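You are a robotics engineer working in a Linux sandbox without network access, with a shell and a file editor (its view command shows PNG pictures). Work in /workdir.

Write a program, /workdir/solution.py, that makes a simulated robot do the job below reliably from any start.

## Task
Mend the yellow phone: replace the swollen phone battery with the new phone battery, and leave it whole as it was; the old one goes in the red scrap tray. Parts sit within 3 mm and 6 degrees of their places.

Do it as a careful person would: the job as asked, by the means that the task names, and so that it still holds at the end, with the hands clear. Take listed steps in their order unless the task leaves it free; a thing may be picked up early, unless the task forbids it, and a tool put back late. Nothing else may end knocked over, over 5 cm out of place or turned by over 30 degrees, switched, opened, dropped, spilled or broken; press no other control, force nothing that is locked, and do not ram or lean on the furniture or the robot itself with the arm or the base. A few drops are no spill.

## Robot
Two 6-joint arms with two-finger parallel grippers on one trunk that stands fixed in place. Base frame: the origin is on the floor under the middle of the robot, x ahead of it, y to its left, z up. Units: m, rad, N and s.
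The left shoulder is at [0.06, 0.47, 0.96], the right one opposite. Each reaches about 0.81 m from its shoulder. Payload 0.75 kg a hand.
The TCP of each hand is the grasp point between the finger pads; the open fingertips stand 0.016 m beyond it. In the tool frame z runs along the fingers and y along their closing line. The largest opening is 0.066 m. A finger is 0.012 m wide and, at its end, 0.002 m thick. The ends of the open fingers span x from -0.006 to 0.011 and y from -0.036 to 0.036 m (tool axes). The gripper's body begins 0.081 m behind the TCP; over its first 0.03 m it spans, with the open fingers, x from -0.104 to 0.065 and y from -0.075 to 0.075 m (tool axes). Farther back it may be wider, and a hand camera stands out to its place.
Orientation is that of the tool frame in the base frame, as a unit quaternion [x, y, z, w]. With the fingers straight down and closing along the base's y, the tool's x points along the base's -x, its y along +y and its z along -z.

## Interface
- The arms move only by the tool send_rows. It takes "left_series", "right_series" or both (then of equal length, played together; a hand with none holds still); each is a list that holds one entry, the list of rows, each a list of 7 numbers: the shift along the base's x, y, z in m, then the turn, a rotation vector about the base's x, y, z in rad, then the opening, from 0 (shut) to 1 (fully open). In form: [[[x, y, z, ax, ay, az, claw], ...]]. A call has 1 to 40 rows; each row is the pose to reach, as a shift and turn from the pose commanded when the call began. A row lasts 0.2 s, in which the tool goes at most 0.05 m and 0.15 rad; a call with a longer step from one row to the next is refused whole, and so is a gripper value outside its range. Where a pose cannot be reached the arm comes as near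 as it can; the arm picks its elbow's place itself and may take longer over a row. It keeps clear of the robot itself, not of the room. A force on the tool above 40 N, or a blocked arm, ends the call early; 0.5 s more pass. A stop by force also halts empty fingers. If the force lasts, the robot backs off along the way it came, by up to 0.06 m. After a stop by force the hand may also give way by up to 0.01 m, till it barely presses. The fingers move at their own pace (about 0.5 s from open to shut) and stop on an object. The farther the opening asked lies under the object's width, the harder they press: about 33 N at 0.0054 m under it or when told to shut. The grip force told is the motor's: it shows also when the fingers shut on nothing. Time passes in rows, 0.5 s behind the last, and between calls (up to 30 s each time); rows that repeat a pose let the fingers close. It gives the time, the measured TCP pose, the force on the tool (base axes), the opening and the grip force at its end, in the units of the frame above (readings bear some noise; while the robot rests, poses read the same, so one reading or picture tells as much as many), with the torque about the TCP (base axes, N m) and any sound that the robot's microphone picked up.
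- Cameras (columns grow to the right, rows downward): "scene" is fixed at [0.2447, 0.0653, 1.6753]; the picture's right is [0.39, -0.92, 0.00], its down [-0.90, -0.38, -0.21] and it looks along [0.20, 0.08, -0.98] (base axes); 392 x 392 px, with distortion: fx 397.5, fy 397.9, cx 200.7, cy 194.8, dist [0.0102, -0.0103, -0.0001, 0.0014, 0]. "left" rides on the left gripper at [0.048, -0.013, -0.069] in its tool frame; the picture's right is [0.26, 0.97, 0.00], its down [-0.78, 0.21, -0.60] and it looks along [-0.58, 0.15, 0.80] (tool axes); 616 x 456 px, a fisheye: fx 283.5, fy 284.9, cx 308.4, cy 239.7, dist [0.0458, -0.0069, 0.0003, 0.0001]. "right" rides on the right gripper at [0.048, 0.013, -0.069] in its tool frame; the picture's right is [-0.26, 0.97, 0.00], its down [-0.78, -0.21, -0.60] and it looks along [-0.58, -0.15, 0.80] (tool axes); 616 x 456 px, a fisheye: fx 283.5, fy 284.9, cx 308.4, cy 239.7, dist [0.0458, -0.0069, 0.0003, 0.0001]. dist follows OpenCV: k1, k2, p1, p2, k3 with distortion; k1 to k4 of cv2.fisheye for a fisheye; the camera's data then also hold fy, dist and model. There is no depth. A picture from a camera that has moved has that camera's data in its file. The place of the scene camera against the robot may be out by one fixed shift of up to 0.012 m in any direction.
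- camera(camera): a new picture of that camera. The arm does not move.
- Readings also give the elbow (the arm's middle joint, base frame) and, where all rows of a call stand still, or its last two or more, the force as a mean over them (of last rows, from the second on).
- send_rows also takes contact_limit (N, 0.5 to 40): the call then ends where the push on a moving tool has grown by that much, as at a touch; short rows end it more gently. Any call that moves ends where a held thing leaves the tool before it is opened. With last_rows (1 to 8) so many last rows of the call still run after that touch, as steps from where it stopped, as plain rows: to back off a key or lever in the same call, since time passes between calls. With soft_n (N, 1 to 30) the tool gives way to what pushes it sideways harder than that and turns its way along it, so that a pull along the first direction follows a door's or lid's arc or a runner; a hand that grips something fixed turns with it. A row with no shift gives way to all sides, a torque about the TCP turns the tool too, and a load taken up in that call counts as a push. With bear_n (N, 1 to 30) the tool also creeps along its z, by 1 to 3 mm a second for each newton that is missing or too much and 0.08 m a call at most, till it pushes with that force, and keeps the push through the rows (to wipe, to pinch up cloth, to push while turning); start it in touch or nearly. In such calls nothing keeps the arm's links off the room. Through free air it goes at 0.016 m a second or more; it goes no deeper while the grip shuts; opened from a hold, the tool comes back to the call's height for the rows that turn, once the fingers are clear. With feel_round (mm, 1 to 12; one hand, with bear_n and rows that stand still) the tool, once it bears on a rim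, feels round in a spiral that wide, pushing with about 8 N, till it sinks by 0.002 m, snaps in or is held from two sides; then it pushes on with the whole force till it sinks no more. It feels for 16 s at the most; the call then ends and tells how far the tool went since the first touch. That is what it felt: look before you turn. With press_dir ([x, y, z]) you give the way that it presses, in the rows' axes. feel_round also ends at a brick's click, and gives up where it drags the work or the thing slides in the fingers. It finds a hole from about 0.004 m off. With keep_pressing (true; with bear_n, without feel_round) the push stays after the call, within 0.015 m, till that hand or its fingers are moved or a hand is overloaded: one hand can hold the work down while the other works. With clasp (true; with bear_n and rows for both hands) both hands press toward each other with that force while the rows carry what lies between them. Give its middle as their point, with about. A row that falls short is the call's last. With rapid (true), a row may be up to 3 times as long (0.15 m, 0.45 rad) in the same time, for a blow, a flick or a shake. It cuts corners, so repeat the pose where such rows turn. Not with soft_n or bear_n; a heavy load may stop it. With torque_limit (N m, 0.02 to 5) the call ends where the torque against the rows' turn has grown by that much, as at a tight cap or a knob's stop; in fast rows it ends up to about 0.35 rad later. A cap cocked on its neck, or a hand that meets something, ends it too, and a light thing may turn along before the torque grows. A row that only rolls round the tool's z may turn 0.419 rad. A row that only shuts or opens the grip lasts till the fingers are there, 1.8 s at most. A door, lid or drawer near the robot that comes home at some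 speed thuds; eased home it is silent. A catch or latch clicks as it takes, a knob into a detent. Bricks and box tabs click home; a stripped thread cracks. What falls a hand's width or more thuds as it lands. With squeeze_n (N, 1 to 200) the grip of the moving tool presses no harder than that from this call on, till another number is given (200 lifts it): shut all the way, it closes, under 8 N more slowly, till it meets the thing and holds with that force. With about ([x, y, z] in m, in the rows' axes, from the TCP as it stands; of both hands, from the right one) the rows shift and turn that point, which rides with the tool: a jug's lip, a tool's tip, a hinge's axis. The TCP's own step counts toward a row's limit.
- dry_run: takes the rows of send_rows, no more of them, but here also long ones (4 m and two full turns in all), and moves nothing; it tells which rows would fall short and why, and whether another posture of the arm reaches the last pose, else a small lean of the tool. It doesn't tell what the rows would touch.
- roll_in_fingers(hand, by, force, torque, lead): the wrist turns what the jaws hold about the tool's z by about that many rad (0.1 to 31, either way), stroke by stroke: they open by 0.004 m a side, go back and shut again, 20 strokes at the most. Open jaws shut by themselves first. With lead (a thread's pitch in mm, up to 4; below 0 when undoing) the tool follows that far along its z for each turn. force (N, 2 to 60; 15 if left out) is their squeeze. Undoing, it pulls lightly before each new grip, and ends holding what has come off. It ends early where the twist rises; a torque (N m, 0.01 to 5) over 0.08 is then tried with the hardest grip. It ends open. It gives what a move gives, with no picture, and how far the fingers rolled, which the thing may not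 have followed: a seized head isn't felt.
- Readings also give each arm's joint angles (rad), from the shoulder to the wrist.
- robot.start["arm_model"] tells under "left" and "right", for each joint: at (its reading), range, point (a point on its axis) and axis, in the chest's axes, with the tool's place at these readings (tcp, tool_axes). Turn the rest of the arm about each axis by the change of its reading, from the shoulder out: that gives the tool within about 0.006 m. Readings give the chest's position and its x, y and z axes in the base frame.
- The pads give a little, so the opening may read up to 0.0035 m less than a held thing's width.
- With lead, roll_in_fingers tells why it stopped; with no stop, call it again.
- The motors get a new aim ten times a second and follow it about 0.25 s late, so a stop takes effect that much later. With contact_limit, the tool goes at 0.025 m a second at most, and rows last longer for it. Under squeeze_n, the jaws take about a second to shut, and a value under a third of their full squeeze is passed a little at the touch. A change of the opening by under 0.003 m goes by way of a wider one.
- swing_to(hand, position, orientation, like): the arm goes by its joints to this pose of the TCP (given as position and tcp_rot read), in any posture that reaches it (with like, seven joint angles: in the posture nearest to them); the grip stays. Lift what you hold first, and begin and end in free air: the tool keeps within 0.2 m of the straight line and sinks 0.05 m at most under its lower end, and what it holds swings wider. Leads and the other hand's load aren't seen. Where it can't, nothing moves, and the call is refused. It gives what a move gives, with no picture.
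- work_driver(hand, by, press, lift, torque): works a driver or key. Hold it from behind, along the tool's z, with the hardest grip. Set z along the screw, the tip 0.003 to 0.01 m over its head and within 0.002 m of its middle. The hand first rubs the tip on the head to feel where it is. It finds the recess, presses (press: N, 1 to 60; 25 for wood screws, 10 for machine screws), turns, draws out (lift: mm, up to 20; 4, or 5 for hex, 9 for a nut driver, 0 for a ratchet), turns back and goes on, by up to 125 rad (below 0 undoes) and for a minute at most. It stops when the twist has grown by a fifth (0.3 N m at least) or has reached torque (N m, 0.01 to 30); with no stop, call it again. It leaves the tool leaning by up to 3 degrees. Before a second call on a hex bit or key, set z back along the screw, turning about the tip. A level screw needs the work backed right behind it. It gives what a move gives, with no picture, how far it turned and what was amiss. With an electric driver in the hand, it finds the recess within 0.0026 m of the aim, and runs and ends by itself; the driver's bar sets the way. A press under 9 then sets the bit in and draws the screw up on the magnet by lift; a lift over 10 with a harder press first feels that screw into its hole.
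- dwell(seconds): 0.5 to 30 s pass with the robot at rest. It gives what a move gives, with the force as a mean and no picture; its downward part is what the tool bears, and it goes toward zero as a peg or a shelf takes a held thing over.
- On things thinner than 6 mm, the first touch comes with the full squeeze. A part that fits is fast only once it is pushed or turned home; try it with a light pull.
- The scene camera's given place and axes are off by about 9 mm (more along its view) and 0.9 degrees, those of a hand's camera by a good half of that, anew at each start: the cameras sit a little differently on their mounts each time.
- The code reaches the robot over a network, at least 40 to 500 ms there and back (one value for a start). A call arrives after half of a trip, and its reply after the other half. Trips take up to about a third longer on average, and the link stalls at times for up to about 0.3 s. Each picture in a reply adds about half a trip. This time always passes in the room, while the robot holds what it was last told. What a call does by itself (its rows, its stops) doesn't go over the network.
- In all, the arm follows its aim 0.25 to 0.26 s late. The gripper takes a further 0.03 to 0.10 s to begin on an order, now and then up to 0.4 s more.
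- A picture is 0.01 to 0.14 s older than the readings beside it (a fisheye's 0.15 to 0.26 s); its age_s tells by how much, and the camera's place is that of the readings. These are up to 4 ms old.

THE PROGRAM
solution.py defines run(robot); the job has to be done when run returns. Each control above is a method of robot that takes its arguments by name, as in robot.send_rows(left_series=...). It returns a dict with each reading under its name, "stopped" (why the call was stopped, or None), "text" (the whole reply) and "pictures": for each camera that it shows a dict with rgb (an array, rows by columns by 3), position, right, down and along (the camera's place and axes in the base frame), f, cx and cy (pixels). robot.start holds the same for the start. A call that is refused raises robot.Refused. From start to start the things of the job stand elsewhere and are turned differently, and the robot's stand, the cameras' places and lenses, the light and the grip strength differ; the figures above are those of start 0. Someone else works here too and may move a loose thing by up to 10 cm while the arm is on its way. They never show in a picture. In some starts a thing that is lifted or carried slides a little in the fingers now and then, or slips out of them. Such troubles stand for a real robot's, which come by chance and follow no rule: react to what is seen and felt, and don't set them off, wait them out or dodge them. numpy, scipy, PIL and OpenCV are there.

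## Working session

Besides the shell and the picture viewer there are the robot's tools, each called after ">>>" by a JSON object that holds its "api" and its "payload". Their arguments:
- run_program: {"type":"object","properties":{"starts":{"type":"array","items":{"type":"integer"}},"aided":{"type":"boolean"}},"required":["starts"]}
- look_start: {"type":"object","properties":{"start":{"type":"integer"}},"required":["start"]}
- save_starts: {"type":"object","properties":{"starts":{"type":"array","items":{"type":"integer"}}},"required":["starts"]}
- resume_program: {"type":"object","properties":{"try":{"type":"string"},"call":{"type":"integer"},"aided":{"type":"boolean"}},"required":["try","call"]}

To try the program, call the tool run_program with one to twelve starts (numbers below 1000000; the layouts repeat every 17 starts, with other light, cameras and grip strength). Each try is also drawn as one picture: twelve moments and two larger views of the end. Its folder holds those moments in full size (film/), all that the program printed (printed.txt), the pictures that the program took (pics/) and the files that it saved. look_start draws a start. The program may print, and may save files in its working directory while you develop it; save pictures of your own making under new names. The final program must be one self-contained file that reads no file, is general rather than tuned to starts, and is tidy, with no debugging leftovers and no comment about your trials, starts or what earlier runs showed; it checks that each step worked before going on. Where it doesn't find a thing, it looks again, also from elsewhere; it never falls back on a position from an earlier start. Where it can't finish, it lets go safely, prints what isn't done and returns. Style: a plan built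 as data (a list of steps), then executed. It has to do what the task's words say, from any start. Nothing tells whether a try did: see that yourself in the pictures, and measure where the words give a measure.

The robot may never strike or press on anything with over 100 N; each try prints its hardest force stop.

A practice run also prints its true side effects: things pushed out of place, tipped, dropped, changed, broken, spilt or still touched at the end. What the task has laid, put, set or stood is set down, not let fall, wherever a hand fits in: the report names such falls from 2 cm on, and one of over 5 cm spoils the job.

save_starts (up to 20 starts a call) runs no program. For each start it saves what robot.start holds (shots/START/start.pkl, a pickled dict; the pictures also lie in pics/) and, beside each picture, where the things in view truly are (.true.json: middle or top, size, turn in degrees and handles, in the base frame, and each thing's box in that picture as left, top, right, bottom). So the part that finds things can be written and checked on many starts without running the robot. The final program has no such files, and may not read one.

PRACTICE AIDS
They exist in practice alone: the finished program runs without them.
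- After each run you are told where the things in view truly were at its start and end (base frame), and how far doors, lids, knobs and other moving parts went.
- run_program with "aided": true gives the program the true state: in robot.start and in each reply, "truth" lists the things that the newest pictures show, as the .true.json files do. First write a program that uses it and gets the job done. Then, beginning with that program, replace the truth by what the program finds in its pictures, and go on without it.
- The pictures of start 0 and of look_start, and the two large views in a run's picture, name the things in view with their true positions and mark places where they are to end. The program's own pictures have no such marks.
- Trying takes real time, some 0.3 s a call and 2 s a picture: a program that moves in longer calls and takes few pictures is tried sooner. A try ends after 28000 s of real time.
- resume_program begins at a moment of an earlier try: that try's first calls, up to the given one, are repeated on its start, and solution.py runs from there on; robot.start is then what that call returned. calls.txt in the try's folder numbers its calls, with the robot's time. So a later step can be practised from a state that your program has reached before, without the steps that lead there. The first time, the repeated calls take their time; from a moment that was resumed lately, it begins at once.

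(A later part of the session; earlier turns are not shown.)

```bash
cd /workdir && cat src/e_job.py
```

```text
# ---------------------------------------------------------------- the job

CAMERA = frame((-43.6, -12.7, 83.9), Rotation.align_vectors(
    [(0.5773, 0.1528, -0.8021), (-0.2558, 0.9667, 0)], [(0, 0, 1), (1, 0, 0)])[0].as_matrix())
DECK = 20.0         # height of the phone's deck above the table
CARRY = 43.0        # height of a carried part's underside above the table
TRAVEL = 60.0       # height of the empty fingertips above the table
RIGHT_HAND_ASIDE = pose(300, -200, 985)
FINGER_VIEWS = [pose(404, 192, 987, yaw=-60, pitch=-35), pose(400, 260, 1000, yaw=-85, pitch=-50),
                pose(420, 300, 1000, pitch=-30)]
LOOKOUT_HEIGHT = 135.0
LOOKOUTS = [pose(460, 160), pose(370, 40, yaw=-20), pose(400, 300), pose(500, 60, yaw=-40),
            pose(540, 300), pose(420, 430), pose(320, 170, yaw=-45)]
PARKING = {COVER: (0, 150), COIL: (-100, 100), CONNECTOR: (10, 78), OLD_BATTERY: (-115, 165), NEW_BATTERY: (-115, 165)}
PUSH = 13.0         # N, to take a part home
ATTEMPTS = 6


class Job:
    def __init__(self, robot):
        self.robot, self.arm = robot, Arm(robot, "left")
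        self.mount = CAMERA
        self.places = {}    # where each thing was last seen
        self.tilts = {}     # and the hand's tilt there
        self.fitted = [OLD_BATTERY, CONNECTOR, COIL]    # the parts inside the phone
        self.held, self.in_hand = None, None

    # -- looking

    def view(self):
        hand = self.arm.hand
        picture = self.robot.camera(camera="left")["pictures"]["left"]
        return View(picture, hand @ self.mount, [(hand, finger) for finger in finger_solids(self.arm.gap)])

    def load(self):
        return [(self.arm.hand @ self.in_hand, self.held.solid)] if self.held else []

    def home(self, part):
        return self.places[PHONE] @ part.home

    def place_of(self, part):
        return self.home(part) if part in self.fitted else self.places[part]

    def remember(self, thing, place, view):
        """Notes where a thing is; one that lies flat also tells how the hand is tilted."""
        if not thing.lolls and slant(place) < 7:
            seen = inv(view.camera) @ place
            self.arm.level(place[:3, 2])
            camera = self.arm.hand @ self.mount
            view.solids = [(camera @ inv(view.camera) @ at, planes) for at, planes in view.solids]
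            view.camera, place = camera, camera @ seen
        self.places[thing], self.tilts[thing] = place, self.arm.tilt

    def see_phone(self, view):
        """Measures the pose of the open phone."""
        guess, edges = self.places[PHONE], PHONE.edges
        solids = self.load() + [(guess, solid) for solid in PHONE_SOLIDS]
        solids += [(guess @ part.home, part.solid) for part in self.fitted]
        match = view.refine(edges, guess, (4, 4, 4, 3, 3, 3), solids, reaches=(12, 8, 4, 2, 2))
        if match.agree < 0.85:
            match = view.best(edges, [match.place] + view.scan(edges, guess, 20, (-4, -2, 0, 2, 4)), solids)
        if match.agree < 0.7:
            raise Setback("the phone is not seen clearly")
        self.remember(PHONE, match.place, view)

    def see_in_phone(self, part):
        """Takes a picture and tells how a part lies against its place in the phone."""
        view = self.view()
        if part is not COVER:
            self.see_phone(view)
        match = view.refine(part.edges, self.home(part), (3, 3, 3, 3, 3, 5), reaches=(8, 5, 3, 2))
        if match.agree < 0.85:
            match = view.best(part.edges, [match.place] + view.scan(part.edges, self.home(part), 15, (-10, -5, 0, 5, 10)))
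        if not match.shows(part):
            self.places.pop(part, None)
            raise Setback(f"the {part.name} is not seen in the phone")
        self.places[part], self.tilts[part] = match.place, self.arm.tilt
        return inv(self.home(part)) @ match.place

    def see_held(self, view):
        """Measures anew how the part sits between the fingers, and tells whether it could."""
        part, guess = self.held, self.arm.hand @ self.in_hand
        match = view.refine(part.edges, guess, (3, 1.5, 2, 1.5, 3, 1.5), reaches=(8, 5, 3, 2))
        if match.agree < part.likeness + 0.08:
            starts = [start for pitch in (0, -12, 12) for start in view.scan(part.edges, guess @ pose(pitch=pitch), 20, [0])]
            match = max(match, view.best(part.edges, starts), key=lambda match: match.support)
        if match.shows(part):
            self.in_hand = inv(self.arm.hand) @ match.place
        return match.shows(part)

    def see_loose(self, thing, guesses, radius, turn):
        """Takes a picture and looks for a thing round the guesses; one that is not there is forgotten."""
        view = self.view()
        match = view.search(thing, guesses, radius, turn, self.load())
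        if match.shows(thing) and TABLE - 10 < match.place[2, 3] < TABLE + 65:
            self.remember(thing, match.place, view)
        else:
            self.places.pop(thing, None)
        return thing in self.places

    def confirm(self, thing, radius=110):
        if not self.see_loose(thing, [self.places[thing]], radius, 40):
            raise Setback(f"the {thing.name} is not where it should be")

    def find(self, thing):
        """Looks for a thing whose place is not known: first from over the hand's place, then from the lookouts."""
        if thing in self.places:
            return
        turn = 180 if thing in (COVER, CONNECTOR) else 90
        for lookout in [levelled(self.arm.hand), *LOOKOUTS]:
            height = self.clear_height() if self.held else TABLE + LOOKOUT_HEIGHT
            self.travel(self.leaned(raised(lookout, height - lookout[2, 3])))
            below = self.arm.hand[:2, 3]
            guesses = [pose(*below, TABLE + thing.height + rest, pitch=pitch)
                       for rest in ([0] if thing is TRAY else [0, 15, 30]) for pitch in {thing.lolls, 0}]
            if self.see_loose(thing, guesses, 190, turn):
                return
        raise Setback(f"the {thing.name} is not found")

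    # -- moving

    def leaned(self, goal, most=40):
        """The pose, leaned forward as far as the arm needs to reach it."""
        for lean in range(0, most + 1, 2):
            if self.arm.reaches(goal @ pose(pitch=-lean)):
                return goal @ pose(pitch=-lean)
        raise Setback("out of reach")

    def clear_height(self):
        """The height at which the hand passes over everything; a part is carried no higher than it must be."""
        return TABLE + (CARRY + self.held.height - self.in_hand[2, 3] if self.held else TRAVEL)

    def travel(self, goal):
        """Goes up, across and down to a pose."""
        arm, height = self.arm, self.clear_height()
        stride = 15 if self.held else 25
        if arm.off(goal)[0] > 12:
            if arm.hand[2, 3] < height - 5:
                arm.steer(raised(arm.hand, height - arm.hand[2, 3]), stride)
            arm.steer(raised(goal, max(height - goal[2, 3], 0)), stride)
        if arm.off(goal)[1] > 12:
            arm.steer(raised(goal, 5), stride=10)
        arm.settle(goal)

    def holding(self, place):
        """The hand's pose that puts the held part at a place."""
        return place @ inv(self.in_hand)

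    # -- handling

    def approach(self, part, lean):
        """Brings the open fingers over a part, looking anew at each stage, and returns the pose to grasp it."""
        arm, (x, depth) = self.arm, part.grip

        def grasp_pose():
            return self.leaned(self.place_of(part) @ pose(x, 0, -depth, pitch=-lean), most=30)

        arm.tilt = self.tilts[PHONE if part in self.fitted else part]
        for clearance in (30, 12, 12, 12, 12):
            self.travel(raised(grasp_pose(), depth + clearance))
            if abs(arm.opening - min(part.width + 10, FULL_OPENING)) > 0.5:
                arm.open_to(part.width + 10)
            if part in self.fitted:
                self.see_in_phone(part)
            else:
                self.confirm(part)
            aside, above, turned = arm.off(grasp_pose())
            if above < depth + 20 and aside < 3.5 and turned < 1.5:
                return grasp_pose()
        raise Setback(f"the hand does not get over the {part.name}")

    def take(self, part, lean=0.0):
        if self.held is part:
            return
        if part not in self.fitted:
            self.find(part)
        arm, grasp = self.arm, self.approach(part, lean)
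        place = self.place_of(part)
        arm.lower(grasp, guided=part.grip[1] + 1)
        if arm.off(grasp)[1] > 2:
            raise Setback(f"the fingers do not get round the {part.name}")
        self.in_hand = inv(arm.hand) @ place
        self.in_hand[1, 3] = 0
        arm.open_to(0)
        if abs(arm.gap - (part.width - 1)) > 3:
            raise Setback(f"the fingers missed the {part.name}")
        self.held, arm.holds = part, part.width
        self.places.pop(part, None)
        if part in self.fitted:
            self.fitted.remove(part)
        arm.rise(max(TABLE + CARRY + part.height - place[2, 3], 12))
        self.see_held(self.view())

    def let_go(self, room=9):
        arm, part = self.arm, self.held
        self.places[part], self.tilts[part] = arm.hand @ self.in_hand, arm.tilt
        self.held, arm.holds = None, 0.0
        arm.ease()
        arm.open_to(part.width + room)
        arm.rise(part.grip[1] + 25)

    def set_down(self, place, room=9):
        """Lowers the held part at a place till it touches, and lets go."""
        goal = self.holding(place)
        self.travel(raised(goal, 16))
        if not self.arm.lower(goal, guided=-20, press_on=12):
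            raise Setback(f"nothing is felt under the {self.held.name}")
        self.let_go(room)

    def parking_spot(self, part):
        return levelled(self.places[PHONE]) @ pose(*PARKING[part], part.height - DECK)

    def place_in_tray(self):
        """Where the old battery's top is to be: at the tray's near end, turned towards the shoulder."""
        tray = levelled(self.places[TRAY])
        x, y, _ = tray[:3, 3] - self.arm.shoulder
        turn = np.clip(np.degrees(np.arctan2(y, x)) - heading(tray), -22, 22)
        return tray @ pose(-8, 0, 4 - TRAY.height + OLD_BATTERY.height, yaw=turn)

    def lies_in_tray(self, part):
        x, y, z = (inv(self.places[TRAY]) @ self.places[part])[:3, 3]
        return abs(x) < TRAY.length / 2 - 15 and abs(y) < TRAY.width / 2 - 15 and z < -5 and slant(self.places[part]) < 12

    def held_against_home(self):
        """Takes a picture and tells how the held part stands against its place. The cover hides the phone."""
        view = self.view()
        if not self.see_held(view):
            raise Setback(f"the {self.held.name} is not seen in the hand")
        if self.held is not COVER:
            self.see_phone(view)
        return inv(self.home(self.held)) @ self.arm.hand @ self.in_hand

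    def insert(self, part):
        """Lowers the held part into its place; where it catches, it is lifted a little and aimed anew."""
        arm = self.arm
        arm.tilt, arm.snapped = self.tilts[PHONE], False
        for clearance in (14, 8, 8, 8):
            self.travel(self.holding(raised(self.home(part), part.guided + clearance)))
            self.held_against_home()
            aside, _, turned = arm.off(self.holding(self.home(part)))
            if aside < 3 and turned < 1.2:
                break
        aim = np.zeros(2)
        for _ in range(8):
            arm.lower(self.holding(self.home(part) @ pose(*aim)), guided=part.guided, press_on=3)
            offset = self.held_against_home()
            if arm.snapped or offset[2, 3] < part.snug and norm(offset[:2, 3]) < 1.6 and slant(offset) < 3:
                return
            aim = -np.clip(offset[:2, 3], -0.3, 0.3)
            arm.ease()
            arm.rise(part.guided + 3 - offset[2, 3])
            if arm.off(self.holding(self.home(part)))[2] > 1.5:
                self.travel(self.holding(raised(self.home(part), part.guided + 8)))
        raise Setback(f"the {part.name} does not go in")

    def push_home(self, part):
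        """Presses on a part with the closed fingertips."""
        arm, spot = self.arm, self.home(part) @ pose(part.grip[0])
        arm.open_to(0)
        self.travel(raised(spot, 14))
        arm.lower(spot, guided=3, press_on=3)
        for force in (PUSH, 2 * PUSH):
            if not arm.snapped:
                arm.press(force)
        arm.ease()
        arm.rise(25)
        arm.open_to(part.width + 10)

    def recover(self):
        """After a setback: lets go of what is not properly held and lifts the hand clear."""
        arm = self.arm
        arm.ease()
        if not arm.holds:
            self.held = None
            if arm.opening == 0 and arm.gap > 5:
                arm.open_to(arm.gap + 9)
        arm.steer(raised(arm.hand, max(self.clear_height() - arm.hand[2, 3], 0)), stride=8)

    def leave(self):
        """Puts down what is in the hand and takes the hand away."""
        if self.held:
            self.set_down(self.parking_spot(self.held))
        self.withdraw()

    # -- the steps of the plan; each can be begun again after a setback

    def clear_right_hand(self):
        right = Arm(self.robot, "right")
        right.steer(RIGHT_HAND_ASIDE, stride=25)
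        if right.off(RIGHT_HAND_ASIDE)[0] > 40:
            raise Setback("the right hand is still in the way")

    def calibrate_camera(self):
        """Learns how the camera sits on the hand from the fingers' outline against a bright ground."""
        shifts = np.stack(np.meshgrid(*[np.arange(-15, 15.1, 1.5)] * 3), axis=-1).reshape(-1, 1, 3)
        self.arm.open_to(50)
        for goal in FINGER_VIEWS:
            self.arm.steer(goal, stride=25)
            view = self.view()
            view.camera, view.solids = CAMERA, []
            edges = finger_edges(self.arm.gap)
            outer, inner = (view.sample("light", view.project(edges["at"] + shifts + way * edges["fall"]))
                            for way in (-0.8, 0.8))
            guess = pose(*shifts[np.tanh((outer - inner) / 30).sum(axis=1).argmax(), 0])
            match = view.refine(edges, guess, (4, 4, 4, 0.5, 0.5, 0.5))
            if match.agree > 0.8:
                self.mount = inv(match.place) @ CAMERA
                return
        raise Setback("the fingers are not seen clearly")

    def find_phone(self):
        self.travel(raised(LOOKOUTS[0], TABLE + LOOKOUT_HEIGHT))
        self.find(COVER)
        self.places[PHONE], self.tilts[PHONE] = self.places[COVER] @ inv(COVER.home), self.arm.tilt

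    def park(self, part):
        self.take(part)
        self.set_down(self.parking_spot(part))
        self.places[part] = self.places[part] @ pose(pitch=part.lolls)
        self.confirm(part, radius=40)

    def scrap(self, part):
        if part not in self.fitted and not self.held:
            self.find(part)
        self.find(TRAY)
        if part in self.places and self.lies_in_tray(part):
            return
        self.take(part, lean=min(slant(self.leaned(raised(self.place_in_tray(), 30))), 26))
        for _ in range(3):
            self.travel(self.leaned(self.holding(raised(self.place_in_tray(), CARRY - 4)), most=34))
            self.see_held(self.view())
            self.confirm(TRAY)
            if self.arm.off(self.holding(self.place_in_tray()))[0] < 8:
                break
        else:
            raise Setback("the hand does not get over the tray")
        goal = self.leaned(self.holding(raised(self.place_in_tray(), 30)), most=34)
        self.set_down(raised(goal @ self.in_hand, -30), room=6)
        self.places[part] = levelled(self.places[part])
        self.confirm(part, radius=30)
        if not self.lies_in_tray(part):
            raise Setback(f"the {part.name} does not lie in the tray")

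    def fit(self, part):
        arm = self.arm
        self.take(part)
        self.insert(part)
        arm.press(PUSH)
        self.let_go()
        offset = self.see_in_phone(part)
        if part.snaps and not arm.snapped and norm(offset[:2, 3]) < 2.5:
            self.push_home(part)
            offset = self.see_in_phone(part)
        if norm(offset[:2, 3]) > 2 or offset[2, 3] > 1.2 or slant(offset) > 3 or part.snaps and not arm.snapped:
            raise Setback(f"the {part.name} does not sit right")
        self.fitted.append(part)

    def withdraw(self):
        self.arm.steer(raised(self.arm.hand, 120))


PLAN = [
    ("move the right hand aside", Job.clear_right_hand),
    ("calibrate the hand's camera", Job.calibrate_camera),
    ("find the phone", Job.find_phone),
    ("take off the back cover", Job.park, COVER),
    ("take out the charging coil plate", Job.park, COIL),
    ("unplug the battery connector", Job.park, CONNECTOR),
    ("put the swollen battery in the scrap tray", Job.scrap, OLD_BATTERY),
    ("fit the new battery", Job.fit, NEW_BATTERY),
    ("plug in the battery connector", Job.fit, CONNECTOR),
    ("fit the charging coil plate", Job.fit, COIL),
    ("snap on the back cover", Job.fit, COVER),
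    ("take the hand away", Job.withdraw),
]


def carry_out(job, title, action, *things):
    """Runs one step, again after each setback, and tells whether it got done."""
    for attempt in range(ATTEMPTS):
        try:
            if attempt:
                job.recover()
            action(job, *things)
            return True
        except (Setback, job.robot.Refused) as trouble:
            print(f"{title}: {trouble}")
    return False


def run(robot):
    job = Job(robot)
    for number, step in enumerate(PLAN):
        if not carry_out(job, *step):
            carry_out(job, "let go safely", lambda job: (job.recover(), job.leave()))
            print("Not done:", "; ".join(title for title, *_ in PLAN[number:]))
            return
    print("The battery is replaced and the phone is closed.")
```

```bash
cd /workdir && ls; ls dev; ls runs 2>/dev/null | tail -30; cat dev/build.sh; cat dev/lg.sh; cat dev/t4.py; cat dev/t5.py; cat dev/v.py
```

```text
dev
log.txt
pics
runs
shots
solution.py
src
start0
w
__pycache__
a1.py
a2.py
a3.py
a4.py
a5.py
build.sh
c1.py
c2.py
dbg.py
e1.py
e2.py
e3.py
e4.py
e5.py
e6.py
exp.sh
kin.py
lg.sh
lib0.py
lib1.py
lib2.py
m1.py
m2.py
m3.py
m4.py
m5.py
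m6.py
mod.py
mont.py
plot.py
r.py
t1.py
t2.py
t3.py
t4.py
t5.py
v.py
vis.py
x1.py
x2.py
z.py
008_start0
009_start0
010_start0
010_start1
010_start2
010_start3
011_start1
012_start1
013_start1
013_start2
014_start2
015_start0
016_start0
017_start1
018_start1
019_start1
020_start1
021_start1
022_start0
022_start2
022_start5
022_start9
023_start10
023_start2
023_start3
023_start4
023_start5
023_start6
023_start7
023_start8
#!/bin/bash
# build.sh final | build.sh [run step [stop]]
cd /workdir; cat src/*.py > solution.py
[ "$1" = final ] && exit
if [ -n "$1" ] && [ "$1" != - ]; then echo "_RESUME=('$1',$2); _STOP=${3:-0}" >> solution.py; grep "== step $2 " runs/$1/log.txt | head -1; else echo "_RESUME=None; _STOP=${3:-0}" >> solution.py; fi
cat dev/dbg.py >> solution.py
python -c "import ast;ast.parse(open('solution.py').read())"
#!/bin/bash
grep -v '^      [St][0-9]' /workdir/runs/$1*/log.txt | sed -E 's/ +/ /g; s/0000000+[0-9]//; s/99999+[0-9]//; s/\[ /[/g; s/ \]/]/g' | cut -c1-170
# wide-search regression: true vs false agreement
import sys; sys.path.insert(0,'/workdir/dev')
from v import *
import collections
np.set_printoptions(suppress=True)
things=[globals()[n] for n in sys.argv[1].split(',')]; every=int(sys.argv[2]); R=collections.defaultdict(list)
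files=[f for r in sys.argv[3:] for f in sorted(glob.glob('/workdir/runs/%s*/view_*.pkl'%r))][::every]
for f in files:
    run,n=f.split('/')[-2],int(f[-7:-4]); v=load_view(run,n); h=v.d['hand']
    if n<6 or not v.truth: continue
    for th in things:
        if v.d['held']==th.name: continue
        m=v.search(th,[pose(*h[:2,3],TABLE+th.height+r,pitch=q) for r in ((0,) if th is TRAY else (0,15,30)) for q in {th.lolls,0}],190,180 if th in (CONNECTOR,) else 90,v.d['load'])
        if m.place is None or m.shown<0.45 or m.count<24 or not TABLE-10<m.place[2,3]<TABLE+65: continue
        T=true_pose(v.truth,th); ok=T is not None and norm(T[:3,3]-m.place[:3,3])<30
        R[th.name,ok].append((round(float(m.agree),2),run[:3]+'_'+run[9:],n))
for k in sorted(R):
    a=sorted(R[k]); print(k,len(a),a[:6] if k[1] else a[-5:], 'median',a[len(a)//2][0])
# t5.py cols scale THING:run:n ... wide search overlay
import sys; sys.path.insert(0,'/workdir/dev')
from v import *
np.set_printoptions(suppress=True)
cols,sc=int(sys.argv[1]),float(sys.argv[2]); ims=[]
for a in sys.argv[3:]:
    t,r,n=a.split(':'); th=globals()[t]; v=load_view(r.replace('_','_start'),int(n)); h=v.d['hand']
    m=v.search(th,[pose(*h[:2,3],TABLE+th.height+r,pitch=q) for r in ((0,) if th is TRAY else (0,15,30)) for q in {th.lolls,0}],190,180 if th in (CONNECTOR,) else 90,v.d['load'])
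    T=true_pose(v.truth,th); print(a,'%.2f/%.2f'%(m.shown,m.agree),show(m.place),T is not None and show(T))
    im=cv2.resize(draw(v,[(th.edges,m.place,v.d['load'])]),None,fx=sc/2,fy=sc/2,interpolation=cv2.INTER_AREA); cv2.putText(im,a,(5,20),0,0.6,(255,255,255),2); ims.append(im)
while len(ims)%cols: ims.append(ims[0]*0)
cv2.imwrite('/workdir/w/m.png',np.vstack([np.hstack(ims[i:i+cols]) for i in range(0,len(ims),cols)]))
import sys,re; sys.path.insert(0,'/workdir/dev')
from t1 import *
def load_view(run,n):
    d=pickle.load(open('/workdir/runs/%s/view_%03d.pkl'%(run,n),'rb'))
    num=lambda f:int(re.findall(r'\d+',f.split('/')[-1])[0]); ns=sorted(map(num,glob.glob('/workdir/runs/%s/view_*.pkl'%run)))
    f=sorted(glob.glob('/workdir/runs/%s/pics/*_left.png'%run),key=num)[ns.index(n)-len(ns)]
    v=View(dict(d['pic'],rgb=cv2.imread(f)[...,::-1]),d['camera'],d['solids']); v.d=d; v.truth=d['truth']; return v
if __name__=='__main__':
    # v.py run cols scale n n n ...
    run,cols,sc=sys.argv[1],int(sys.argv[2]),float(sys.argv[3]); ims=[]
    for n in sys.argv[4:]:
        r=run
        if ':' in n: r,n=n.split(':')
        v=load_view(r,int(n)); best={}
        for e,T,sh,ag in v.d.get('fits',[]):
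            if ag>best.get(len(e),(0,))[0]: best[len(e)]=(ag,e,v.camera@T)
        im=draw(v,[(e,T,[]) for ag,e,T in best.values()]); im=cv2.resize(im,None,fx=sc/2,fy=sc/2,interpolation=cv2.INTER_AREA)
        cv2.putText(im,'%s %s'%(r,n),(5,20),0,0.6,(255,255,255),2); ims.append(im)
    while len(ims)%cols: ims.append(ims[0]*0)
    cv2.imwrite('/workdir/w/m.png',np.vstack([np.hstack(ims[i:i+cols]) for i in range(0,len(ims),cols)]))
```

```bash
cd /workdir && cat dev/dbg.py dev/t1.py; for s in 2 4 6; do echo "=== $s"; dev/lg.sh 023_start$s | sed -n '/== step 6/,$p' | head -90; done
```

```text
# ======== development instrumentation ========
import pickle, os, json, traceback
_LOG=open('log.txt','w')
def log(*a): print(*a,file=_LOG,flush=True)
def _e(T): return '%s %s'%(T[:3,3].round(1),Rotation.from_matrix(T[:3,:3]).as_euler('ZYX',degrees=True).round(1))
class _Spy:
    def __init__(s,r): s.r=r; s.start=r.start; s.Refused=r.Refused; s.n=_RESUME_CALL; s.t=0; s.truth=None; s.k=0
    def __getattr__(s,name):
        def call(**kw):
            rep=getattr(s.r,name)(**kw); s.n+=1; s.t=rep.get('t',s.t)
            if name=='camera': s.truth=rep.get('truth'); s.pic=rep['pictures'][kw['camera']]
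            else:
                ex=[l for l in rep['text'].split('\n') if not l.startswith(('left','right','chest','t:'))]
                if ex or rep.get('stopped'): log('      !!',s.n,rep.get('stopped'),ex)
            return rep
        return call
_goal=[None]
def _wrap(cls,name,after=None,before=None):
    if not hasattr(cls,name): return
    f=getattr(cls,name)
    def g(self,*a,**k):
        if before: before(self,*a,**k)
        r=f(self,*a,**k)
        if after: after(self,r,*a,**k)
        return r
    setattr(cls,name,g)
def _st(s,r,goal,stride=15,trim=False):
    d=difference(s.hand,goal); log('      %s%d'%('t' if trim else 'S',s.robot.n),d[:3].round(1),np.degrees(d[3:]).round(1),'F',s.force,'z%.1f'%s.hand[2,3],'g%.1f'%s.gap)
_wrap(Arm,'steer',_st)
_wrap(Arm,'lower',lambda s,r,goal,*a,**k:log('    lower',r,difference(s.hand,goal)[:3].round(1),np.degrees(difference(s.hand,goal)[3:]).round(1),s.force))
_wrap(Arm,'press',lambda s,r,f:log('    press',f,s.force,s.hand[:3,3].round(1),(s.strain*1000).round(0)),lambda s,f:log('    press from',s.hand[:3,3].round(1)))
_wrap(Arm,'ease',lambda s,r:log('    ease',s.force,s.hand[:3,3].round(1)))
_wrap(Arm,'open_to',lambda s,r,w:log('    open',w,s.gap,s.force,s.hand[:3,3].round(1)))
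_wrap(Arm,'rise',lambda s,r,w:log('    rose',s.hand[:3,3].round(1)))
def _view(s,v):
    r=s.robot; v.n=r.n
    pickle.dump(dict(pic={k:x for k,x in r.pic.items() if k!='rgb'},camera=v.camera,solids=v.solids,truth=r.truth,load=s.load(),places={k.name:p for k,p in s.places.items()},held=s.held and s.held.name,in_hand=s.in_hand,hand=s.arm.hand,fitted=[p.name for p in s.fitted]),open('view_%03d.pkl'%r.n,'wb'))
_wrap(Job,'view',_view)
_FITS=[]
def _ref(s,m,edges,guess,*a,**k):
    _FITS.append(m)
    d=pickle.load(open('view_%03d.pkl'%s.n,'rb')); d.setdefault('fits',[]).append((edges,inv(s.camera)@m.place,m.shown,m.agree)); pickle.dump(d,open('view_%03d.pkl'%s.n,'wb'))
_wrap(View,'refine',_ref)
def _q():
    t=' '.join('%.2f/%.2f'%(m.shown,m.agree) for m in sorted(_FITS,key=lambda m:-m.agree*(m.shown>.2))[:1])+('*' if len(_FITS)>1 else ''); _FITS.clear(); return t
def _tr(s,th):
    key={'swollen battery':'swollen','new battery':'new phone'}.get(th.name,th.name)
    return [(t['centre'],t['yaw']+90,t['tilt']) for t in s.robot.truth or [] if key in t['name'] and 'centre' in t and 'yaw' in t][:1]
_wrap(Job,'see_phone',lambda s,r,v,**k:log('    phone@%d'%v.n,_e(s.places[PHONE]),_q(),'tilt',np.degrees(Rotation.from_matrix(s.arm.tilt[:3,:3]).as_rotvec()).round(1)))
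_wrap(Job,'held_against_home',lambda s,r:log('    against',_e(r)))
_wrap(Job,'see_in_phone',lambda s,r,p:log('    inphone',p.name,None if r is None else _e(r),_q(),_tr(s,p)))
_wrap(Job,'see_held',lambda s,r,v:log('    held@%d'%v.n,_e(s.in_hand),_q()))
_wrap(Job,'see_loose',lambda s,r,th,*a,**k:log('    loose@%d'%s.robot.n,th.name,r and _e(s.places[th]),_q(),_tr(s,th)))
_wrap(Job,'calibrate_camera',lambda s,r:log('    mount',_e(inv(CAMERA)@s.mount),_q()))
_si=Setback.__init__
def _sinit(s,*a): log('  ## SETBACK',*a,_q()); _si(s,*a)
Setback.__init__=_sinit
_THINGS={t.name:t for t in (PHONE,COVER,COIL,CONNECTOR,OLD_BATTERY,NEW_BATTERY,TRAY)}
def _enc(x):
    if isinstance(x,Thing): return ('THING',x.name)
    if isinstance(x,dict): return {_enc(k):_enc(v) for k,v in x.items()}
    if isinstance(x,(list,set)): return type(x)(_enc(v) for v in x)
    return x
def _dec(x):
    if isinstance(x,tuple) and len(x)==2 and isinstance(x[0],str) and x[0]=='THING': return _THINGS[x[1]]
    if isinstance(x,dict): return {_dec(k):_dec(v) for k,v in x.items()}
    if isinstance(x,(list,set)): return type(x)(_dec(v) for v in x)
    return x
def _step(i,title,action):
    def g(job,*a):
        log('== step %d %s (call %d, t=%.0f)'%(i,title,job.robot.n,job.robot.t))
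        if not os.path.exists('state_%d.pkl'%i):
            pickle.dump((job.robot.n,_enc({k:v for k,v in job.__dict__.items() if k not in('robot','arm')}),{k:getattr(job.arm,k) for k in('tilt','slack','strain','opening','holds')}),open('state_%d.pkl'%i,'wb'))
        return getattr(Job,action.__name__)(job,*a)
    return g
PLAN[:]=[(t,_step(i,t,a),*r) for i,(t,a,*r) in enumerate(PLAN)]
_RESUME_CALL=0
if _RESUME:
    _RESUME_CALL,_js,_as=pickle.load(open('/workdir/runs/%s/state_%d.pkl'%_RESUME,'rb')); PLAN[:]=PLAN[_RESUME[1]:]
    def _ji(s,r,robot): s.__dict__.update(_dec(_js)); s.arm.__dict__.update(_as)
    _wrap(Job,'__init__',_ji)
if _STOP: PLAN[:]=PLAN[:_STOP-(_RESUME[1] if _RESUME else 0)]
_run=run
def run(robot):
    np.set_printoptions(suppress=True,linewidth=200)
    spy=_Spy(robot)
    try: _run(spy)
    except Setback: traceback.print_exc(limit=-2,file=_LOG)
    log('== end (call %d, t=%.0f)'%(spy.n,spy.t))
import sys,pickle,glob,time
exec(''.join(open('/workdir/src/'+f).read() for f in ('a_geometry.py','b_models.py','c_vision.py')))
def mm(T): T=T.copy(); T[:3,3]*=1000; return T
def old_view(f):
    d=pickle.load(open(f,'rb')); H=mm(d['read']@d['D'])@pose(z=16,pitch=180); C=mm(d['read']@d['D']@inv(d['Tch']))
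    v=View(d['pic'],C,[(H,s) for s in finger_solids(d['gap']*1000)]); v.truth=d['truth']; return v
NAMES={'back cover':'phone back cover','charging coil plate':'charging coil plate','battery connector':'battery connector','swollen battery':'swollen phone battery','new battery':'new phone battery','scrap tray':'red scrap tray'}
def true_pose(truth,th):
    for t in truth:
        if t['name']==NAMES[th.name] and 'centre' in t:
            c=np.array(t['centre'])*1000; return pose(*c,yaw=t['yaw']+90,pitch=-t['tilt'] if th.lolls else 0)@pose(z=th.height/2)
def show(T): return '%s %s'%(T[:3,3].round(1),Rotation.from_matrix(T[:3,:3]).as_euler('ZYX',degrees=True).round(1))
def draw(v,items,sc=2):
    im=cv2.resize(np.ascontiguousarray(v.rgb[...,::-1]).astype(np.uint8),None,fx=sc,fy=sc,interpolation=cv2.INTER_CUBIC)
    for edges,T,sol in items:
        e=edges[v.distinct(edges,T)]; e=e[v.in_sight(apply(T,e['at']),sol)]
        if not len(e): continue
        px,n,f=v.trace(e,T,2); p=v.project(apply(T,e['at']))
        for a,b,k,ok in zip(p,px,n,f):
            cv2.circle(im,tuple(int(round(((x+0.5)*sc-0.5)*16)) for x in a),20,(255,0,255) if not ok else (255,255,255) if abs((a-b)@k)<1 else (255,255,0),-1,cv2.LINE_AA,4)
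    return cv2.rotate(im,cv2.ROTATE_180)
if __name__=='__main__':
    for f in sorted(glob.glob('runs/016_start0/look_*.pkl'))[::3]+sorted(glob.glob('runs/009_start0/look_*in.pkl'))[:1]:
        v=old_view(f); out=[]
        for th in (COVER,COIL,CONNECTOR,OLD_BATTERY,NEW_BATTERY,TRAY):
            T=true_pose(v.truth,th)
            if T is None: continue
            t=time.time(); c=v.scan(th.edges,pose(20,-30)@T,100,np.arange(-20,21,4)); ms=[v.refine(th.edges,p,(4,4,5,3,3,5)) for p in c]
            out.append('%s:'%th.name[:9]+' '.join('%.0f/%.2f/%.2f'%(norm(m.place[:3,3]-T[:3,3]),m.shown,m.agree) for m in ms))
        print(f[21:-4],' | '.join(out),'%.2f'%(time.time()-t))
=== 2
== step 6 put the swollen battery in the scrap tray (call 99, t=186)
 loose@101 scrap tray False 0.70/0.95* [([0.541, 0.004, 0.774], -3.0, 0)]
 loose@103 scrap tray [544.1 -4.2 790.8] [-2.8 -0. 0.] 0.58/1.00* [([0.541, 0.004, 0.774], -3.0, 0)]
 open 50 49.7 [-1.1 1.7 1.3] [486.3 133.3 815.5]
 phone@107 [495. 129.4 782.9] [-1.4 0. -0.] 0.63/0.90* tilt [0.6 1.7 -0.4]
 inphone swollen battery [-0.7 0. 0.6] [0. -0.3 -0.6] 1.00/0.81* [([0.484, 0.138, 0.783], 0.0, 0)]
 phone@109 [494.7 129.3 782.7] [-1.4 0. 0.] 0.67/0.93 tilt [0.5 1.7 -0.4]
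 inphone swollen battery [-0.2 0. 0.4] [-0.1 0. -1.1] 1.00/0.73* [([0.484, 0.138, 0.783], 0.0, 0)]
 lower False [0.3 0.9 0.5] [0.1 -0.3 -0.1] [0.2 -0.8 1.6]
 open 0 38.9 [-0.9 -0.6 4.6] [483.3 129.5 785.5]
 rose [481.8 129.3 805.5]
 held@123 [1.6 0. 4.2] [-0.7 26.5 -0.6] 0.94/0.72
 held@127 [1.9 0.1 3.6] [-0.8 26.3 -0.8] 0.94/0.83
 loose@128 scrap tray [531.9 -2.6 789.5] [-3.9 -0. 0.] 0.44/1.00* [([0.541, 0.004, 0.774], -3.0, 0)]
 held@130 [1.8 0.1 3.7] [-0.7 26.3 -0.8] 0.94/0.89
 loose@131 scrap tray [541.3 -5.9 788.8] [-4. -0. 0.] 0.67/0.95* [([0.541, 0.004, 0.774], -3.0, 0)]
 held@133 [1.8 0.1 3.7] [-0.8 26.3 -0.9] 0.94/0.84
 loose@134 scrap tray [541.4 -2. 788.5] [-5.1 0. -0.] 0.60/0.81* [([0.541, 0.004, 0.774], -3.0, 0)]
 lower True [0.9 -0.6 4.7] [-0.7 -0.1 -0.1] [-2.2 1.1 3.3]
 ease [-0.5 -0.7 1.1] [534.5 -2.4 771.8]
 open 46 45.8 [-0.7 -0.1 4.1] [534.9 -2.8 771.6]
 rose [533.3 -2.5 798.9]
 loose@145 swollen battery [537.1 -1.1 770.3] [-30.4 -0. 0.] 1.00/0.82* [([0.534, 0.007, 0.767], -29.0, 0)]
== step 7 fit the new battery (call 145, t=263)
 loose@147 new battery False 0.56/0.00* [([0.377, -0.011, 0.778], 3.0, 0)]
 loose@150 new battery False 0.65/0.09* [([0.377, -0.011, 0.778], 3.0, 0)]
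 loose@153 new battery False 0.71/1.00* [([0.377, -0.011, 0.778], 3.0, 0)]
 loose@156 new battery False 1.00/0.00* [([0.377, -0.011, 0.778], 3.0, 0)]
 loose@159 new battery False 0.23/1.00* [([0.377, -0.011, 0.778], 3.0, 0)]
 loose@161 new battery False 1.00/0.15* [([0.377, -0.011, 0.778], 3.0, 0)]
 loose@164 new battery False 1.00/0.00* [([0.377, -0.011, 0.778], 3.0, 0)]
 loose@167 new battery False 0.35/1.00* [([0.377, -0.011, 0.778], 3.0, 0)]
 ## SETBACK the new battery is not found 
 ease [-1. 1.7 -0.5] [318.8 168.9 894.6]
== step 7 fit the new battery (call 169, t=321)
 loose@170 new battery False 0.37/0.95* [([0.377, -0.011, 0.778], 3.0, 0)]
 loose@172 new battery False 1.00/0.02* [([0.377, -0.011, 0.778], 3.0, 0)]
 loose@174 new battery False 0.71/1.00* [([0.377, -0.011, 0.778], 3.0, 0)]
 loose@177 new battery False 1.00/0.00* [([0.377, -0.011, 0.778], 3.0, 0)]
 loose@180 new battery False 0.23/1.00* [([0.377, -0.011, 0.778], 3.0, 0)]
 loose@183 new battery False 1.00/0.10* [([0.377, -0.011, 0.778], 3.0, 0)]
 loose@187 new battery False 1.00/0.00* [([0.377, -0.011, 0.778], 3.0, 0)]
 loose@190 new battery False 0.35/0.95* [([0.377, -0.011, 0.778], 3.0, 0)]
 ## SETBACK the new battery is not found 
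 ease [-0.8 0.3 0.1] [321.5 167.5 894.7]
== step 7 fit the new battery (call 192, t=372)
 loose@193 new battery False 0.34/1.00* [([0.377, -0.011, 0.778], 3.0, 0)]
 loose@196 new battery False 1.00/0.02* [([0.377, -0.011, 0.778], 3.0, 0)]
 loose@198 new battery False 0.71/1.00* [([0.377, -0.011, 0.778], 3.0, 0)]
 loose@201 new battery False 1.00/0.00* [([0.377, -0.011, 0.778], 3.0, 0)]
 loose@204 new battery False 0.23/1.00* [([0.377, -0.011, 0.778], 3.0, 0)]
 loose@207 new battery False 1.00/0.08* [([0.377, -0.011, 0.778], 3.0, 0)]
 loose@210 new battery False 1.00/0.00* [([0.377, -0.011, 0.778], 3.0, 0)]
 loose@213 new battery False 0.37/1.00* [([0.377, -0.011, 0.778], 3.0, 0)]
 ## SETBACK the new battery is not found 
 ease [-1.5 1.3 0.2] [321.5 168.5 895.1]
== step 7 fit the new battery (call 215, t=423)
 loose@216 new battery False 0.30/0.83* [([0.377, -0.011, 0.778], 3.0, 0)]
 loose@220 new battery False 1.00/0.02* [([0.377, -0.011, 0.778], 3.0, 0)]
 loose@223 new battery False 0.71/1.00* [([0.377, -0.011, 0.778], 3.0, 0)]
 loose@226 new battery False 1.00/0.00* [([0.377, -0.011, 0.778], 3.0, 0)]
 loose@229 new battery False 0.23/1.00* [([0.377, -0.011, 0.778], 3.0, 0)]
 loose@231 new battery False 1.00/0.13* [([0.377, -0.011, 0.778], 3.0, 0)]
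 loose@234 new battery False 1.00/0.00* [([0.377, -0.011, 0.778], 3.0, 0)]
 loose@237 new battery False 0.35/1.00* [([0.377, -0.011, 0.778], 3.0, 0)]
 ## SETBACK the new battery is not found 
 ease [-1.7 1.9 -0.7] [321.6 169. 893.8]
== step 7 fit the new battery (call 239, t=474)
 loose@240 new battery False 0.32/0.95* [([0.377, -0.011, 0.778], 3.0, 0)]
 loose@244 new battery False 1.00/0.05* [([0.377, -0.011, 0.778], 3.0, 0)]
 loose@247 new battery False 0.68/1.00* [([0.377, -0.011, 0.778], 3.0, 0)]
 loose@250 new battery False 1.00/0.00* [([0.377, -0.011, 0.778], 3.0, 0)]
 loose@253 new battery False 0.23/1.00* [([0.377, -0.011, 0.778], 3.0, 0)]
 loose@256 new battery False 1.00/0.06* [([0.377, -0.011, 0.778], 3.0, 0)]
 loose@259 new battery False 1.00/0.00* [([0.377, -0.011, 0.778], 3.0, 0)]
 loose@262 new battery False 0.32/1.00* [([0.377, -0.011, 0.778], 3.0, 0)]
 ## SETBACK the new battery is not found 
 ease [0.7 -0.5 -0.5] [322.2 170. 897.6]
== step 7 fit the new battery (call 264, t=529)
 loose@266 new battery False 0.37/0.95* [([0.377, -0.011, 0.778], 3.0, 0)]
 loose@269 new battery False 1.00/0.05* [([0.377, -0.011, 0.778], 3.0, 0)]
 loose@272 new battery False 0.71/1.00* [([0.377, -0.011, 0.778], 3.0, 0)]
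 loose@275 new battery False 1.00/0.00* [([0.377, -0.011, 0.778], 3.0, 0)]
 loose@278 new battery False 0.23/1.00* [([0.377, -0.011, 0.778], 3.0, 0)]
 loose@282 new battery False 1.00/0.10* [([0.377, -0.011, 0.778], 3.0, 0)]
 loose@285 new battery False 1.00/0.00* [([0.377, -0.011, 0.778], 3.0, 0)]
 loose@288 new battery False 0.30/0.94* [([0.377, -0.011, 0.778], 3.0, 0)]
 ## SETBACK the new battery is not found 
 ease [0.3 -0.1 -1.1] [321.6 168.2 896.6]
== end (call 291, t=588)
=== 4
== step 6 put the swollen battery in the scrap tray (call 112, t=180)
 loose@115 scrap tray [535.3 29.1 783.7] [87.5 0. 0.] 0.80/0.88* [([0.525, 0.007, 0.774], 0.0, 0)]
 ## SETBACK out of reach 
 ease [3.7 -3.2 -0.5] [515.9 216. 896.6]
== step 6 put the swollen battery in the scrap tray (call 117, t=190)
 ## SETBACK out of reach 
 ease [5.3 -2.5 -0.1] [515.8 216.2 896.8]
== step 6 put the swollen battery in the scrap tray (call 119, t=192)
 ## SETBACK out of reach 
 ease [3.5 -2.6 0.2] [515.6 216.3 897.2]
== step 6 put the swollen battery in the scrap tray (call 121, t=194)
 ## SETBACK out of reach 
 ease [3.9 -2.6 -0.1] [515.6 216.4 897.4]
== step 6 put the swollen battery in the scrap tray (call 123, t=196)
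 ## SETBACK out of reach 
 ease [3.3 -2.5 -0.8] [515.6 216.6 897.6]
== step 6 put the swollen battery in the scrap tray (call 125, t=198)
 ## SETBACK out of reach 
 ease [4. -2. -1.1] [515.7 216.6 897.6]
== end (call 128, t=203)
=== 6
== step 6 put the swollen battery in the scrap tray (call 96, t=168)
 loose@98 scrap tray [561.4 3.8 803.7] [-84.1 0. 0.] 0.91/0.95* [([0.54, 0.009, 0.774], -1.0, 0)]
 open 50 49.8 [0. -0.1 0.9] [486.5 135.9 815.2]
 phone@103 [496.9 139.8 780.3] [4.4 -0. -0.] 0.72/0.89 tilt [2.7 -0.6 -0.5]
 inphone swollen battery [-0.2 -0.1 0.9] [-0.6 0.4 -1.8] 1.00/0.74* [([0.484, 0.138, 0.783], 0.0, 0)]
 phone@106 [497.1 140.3 780.5] [4.7 0. -0.] 0.70/0.86 tilt [2.9 -0.8 -0.6]
 inphone swollen battery [1.6 -0.1 -0.7] [-0.3 0.3 -0.2] 1.00/0.72* [([0.484, 0.138, 0.783], 0.0, 0)]
 lower True [-0.6 0.8 1.2] [-0. -0.2 0.2] [-1. -1.2 3.9]
 open 0 38.9 [-1.2 0.3 2.5] [485.4 139.5 784.6]
 rose [483.7 140.6 805.6]
 held@118 [3.8 0.3 0.2] [0.9 26.3 1.4] 0.93/0.73
 held@122 [2.4 0.1 2.2] [0.6 26.4 0.9] 0.94/0.76
 loose@123 scrap tray [539.9 3.7 808.3] [-87.2 -0. -0.] 0.50/0.77* [([0.54, 0.009, 0.774], -1.0, 0)]
 held@125 [2.1 0.1 2.6] [0.5 26.4 0.7] 0.94/0.77
 loose@126 scrap tray [535.8 4.5 810.3] [-87.1 -0. 0.] 0.60/0.86* [([0.54, 0.009, 0.774], -1.0, 0)]
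 lower False [0.2 0.6 -11.8] [0. -0.3 -0.4] [-1.6 2.7 1.]
 ## SETBACK nothing is felt under the swollen battery 
 ease [-0.7 -0.3 0.9] [535.8 13.6 778.2]
== step 6 put the swollen battery in the scrap tray (call 139, t=240)
 held@141 [2.1 0.1 2.6] [0.4 26.4 0.4] 0.94/0.78
 loose@142 scrap tray [535. 6.3 810.6] [-86.7 0. -0.] 0.60/0.83* [([0.54, 0.011, 0.774], -1.0, 0)]
 lower False [-0.5 -0.6 -12.4] [-0.2 0.5 -0.2] [2. -1.4 0.]
 ## SETBACK nothing is felt under the swollen battery 
 ease [-3.2 1.4 0.4] [532.8 14.8 777.4]
== step 6 put the swollen battery in the scrap tray (call 156, t=267)
 held@158 [2.1 0. 2.6] [0.3 26.5 0.2] 0.94/0.78
 loose@159 scrap tray [534. 6.4 809.6] [-86.9 0. 0.] 0.60/0.86* [([0.54, 0.012, 0.774], -1.0, 0)]
 lower False [-1.4 1. -13.5] [0.8 -0.2 -0.2] [-2.1 1. 0.2]
 ## SETBACK nothing is felt under the swollen battery 
 ease [-1.8 2.5 0.3] [531.3 16.3 775.6]
== step 6 put the swollen battery in the scrap tray (call 173, t=294)
 held@175 [2. 0. 2.8] [0.1 26.4 -0.] 0.94/0.81
 loose@176 scrap tray [533.3 8.1 809.6] [-86.7 -0. -0.] 0.60/0.86* [([0.54, 0.014, 0.774], -1.0, 0)]
 lower False [-0. 0.4 -12.6] [-0.1 0.3 0.1] [-1.6 1.5 1.]
 ## SETBACK nothing is felt under the swollen battery 
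 ease [-1.7 1.6 0.7] [532.6 16.9 776.4]
== step 6 put the swollen battery in the scrap tray (call 188, t=318)
 held@190 [2.1 0. 2.6] [0.2 26.4 -0.] 0.94/0.81
 loose@191 scrap tray [533.5 9.2 809.3] [-86.7 -0. 0.] 0.60/0.86* [([0.54, 0.014, 0.774], -1.0, 0)]
 lower False [-1. 0.2 -13.] [-0.3 0.3 -0.3] [1.2 -1.1 -0.2]
 ## SETBACK nothing is felt under the swollen battery 
 ease [1.7 -1.1 -0.4] [531.6 18.1 775.8]
== step 6 put the swollen battery in the scrap tray (call 201, t=339)
 held@203 [2. 0. 2.7] [0.2 26.4 0.1] 0.94/0.78
 loose@204 scrap tray [533.6 10.6 809.1] [-86.7 -0. -0.] 0.62/0.84* [([0.54, 0.016, 0.774], -1.0, 0)]
 lower False [-0.7 -0.1 -12.2] [-0.1 -0.1 -0.1] [-1.4 1.6 0.4]
 ## SETBACK nothing is felt under the swollen battery 
 ease [-1.3 0.5 0.2] [532.2 19.1 776.4]
 lower True [1.1 -0.2 0.7] [0.2 -0.2 -0.] [-0.8 0. 3.8]
 ease [0.5 -0.7 4.8] [369.5 295. 764.8]
 open 49 49.2 [-0.2 0.3 2.1] [368. 295.1 764.3]
 rose [368.8 294.3 794.8]
== end (call 228, t=393)
```

```bash
cd /workdir && python dev/t5.py 3 0.9 TRAY:023_2:101 TRAY:023_2:134 TRAY:023_4:115 TRAY:023_6:98 TRAY:023_6:126 NEW_BATTERY:023_2:153
```

```text
TRAY:023_2:101 0.70/0.95 [552.9  20.3 789.5] [85.9  0.4  0.5] [541.   4. 788.] [-3.  0.  0.]
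TRAY:023_2:134 0.60/0.97 [540.7  -5.3 788.5] [-4.   0.2  0. ] [541.   4. 788.] [-3.  0.  0.]
TRAY:023_4:115 0.80/0.88 [534.2  26.1 788.5] [87.5  1.6  0.5] [525.   7. 788.] [0. 0. 0.]
TRAY:023_6:98 0.91/0.95 [566.7  14.4 785.3] [-83.9   5.6   3.6] [540.   9. 788.] [-1.  0.  0.]
TRAY:023_6:126 0.70/1.00 [544.1   6.7 792. ] [ 2.9 -0.9 -0.6] [540.   9. 788.] [-1.  0.  0.]
NEW_BATTERY:023_2:153 0.71/1.00 [372.4  -6.8 794.8] [ 1.6 -0.2 -0.1] [377.  -11.  781.5] [3. 0. 0.]
```

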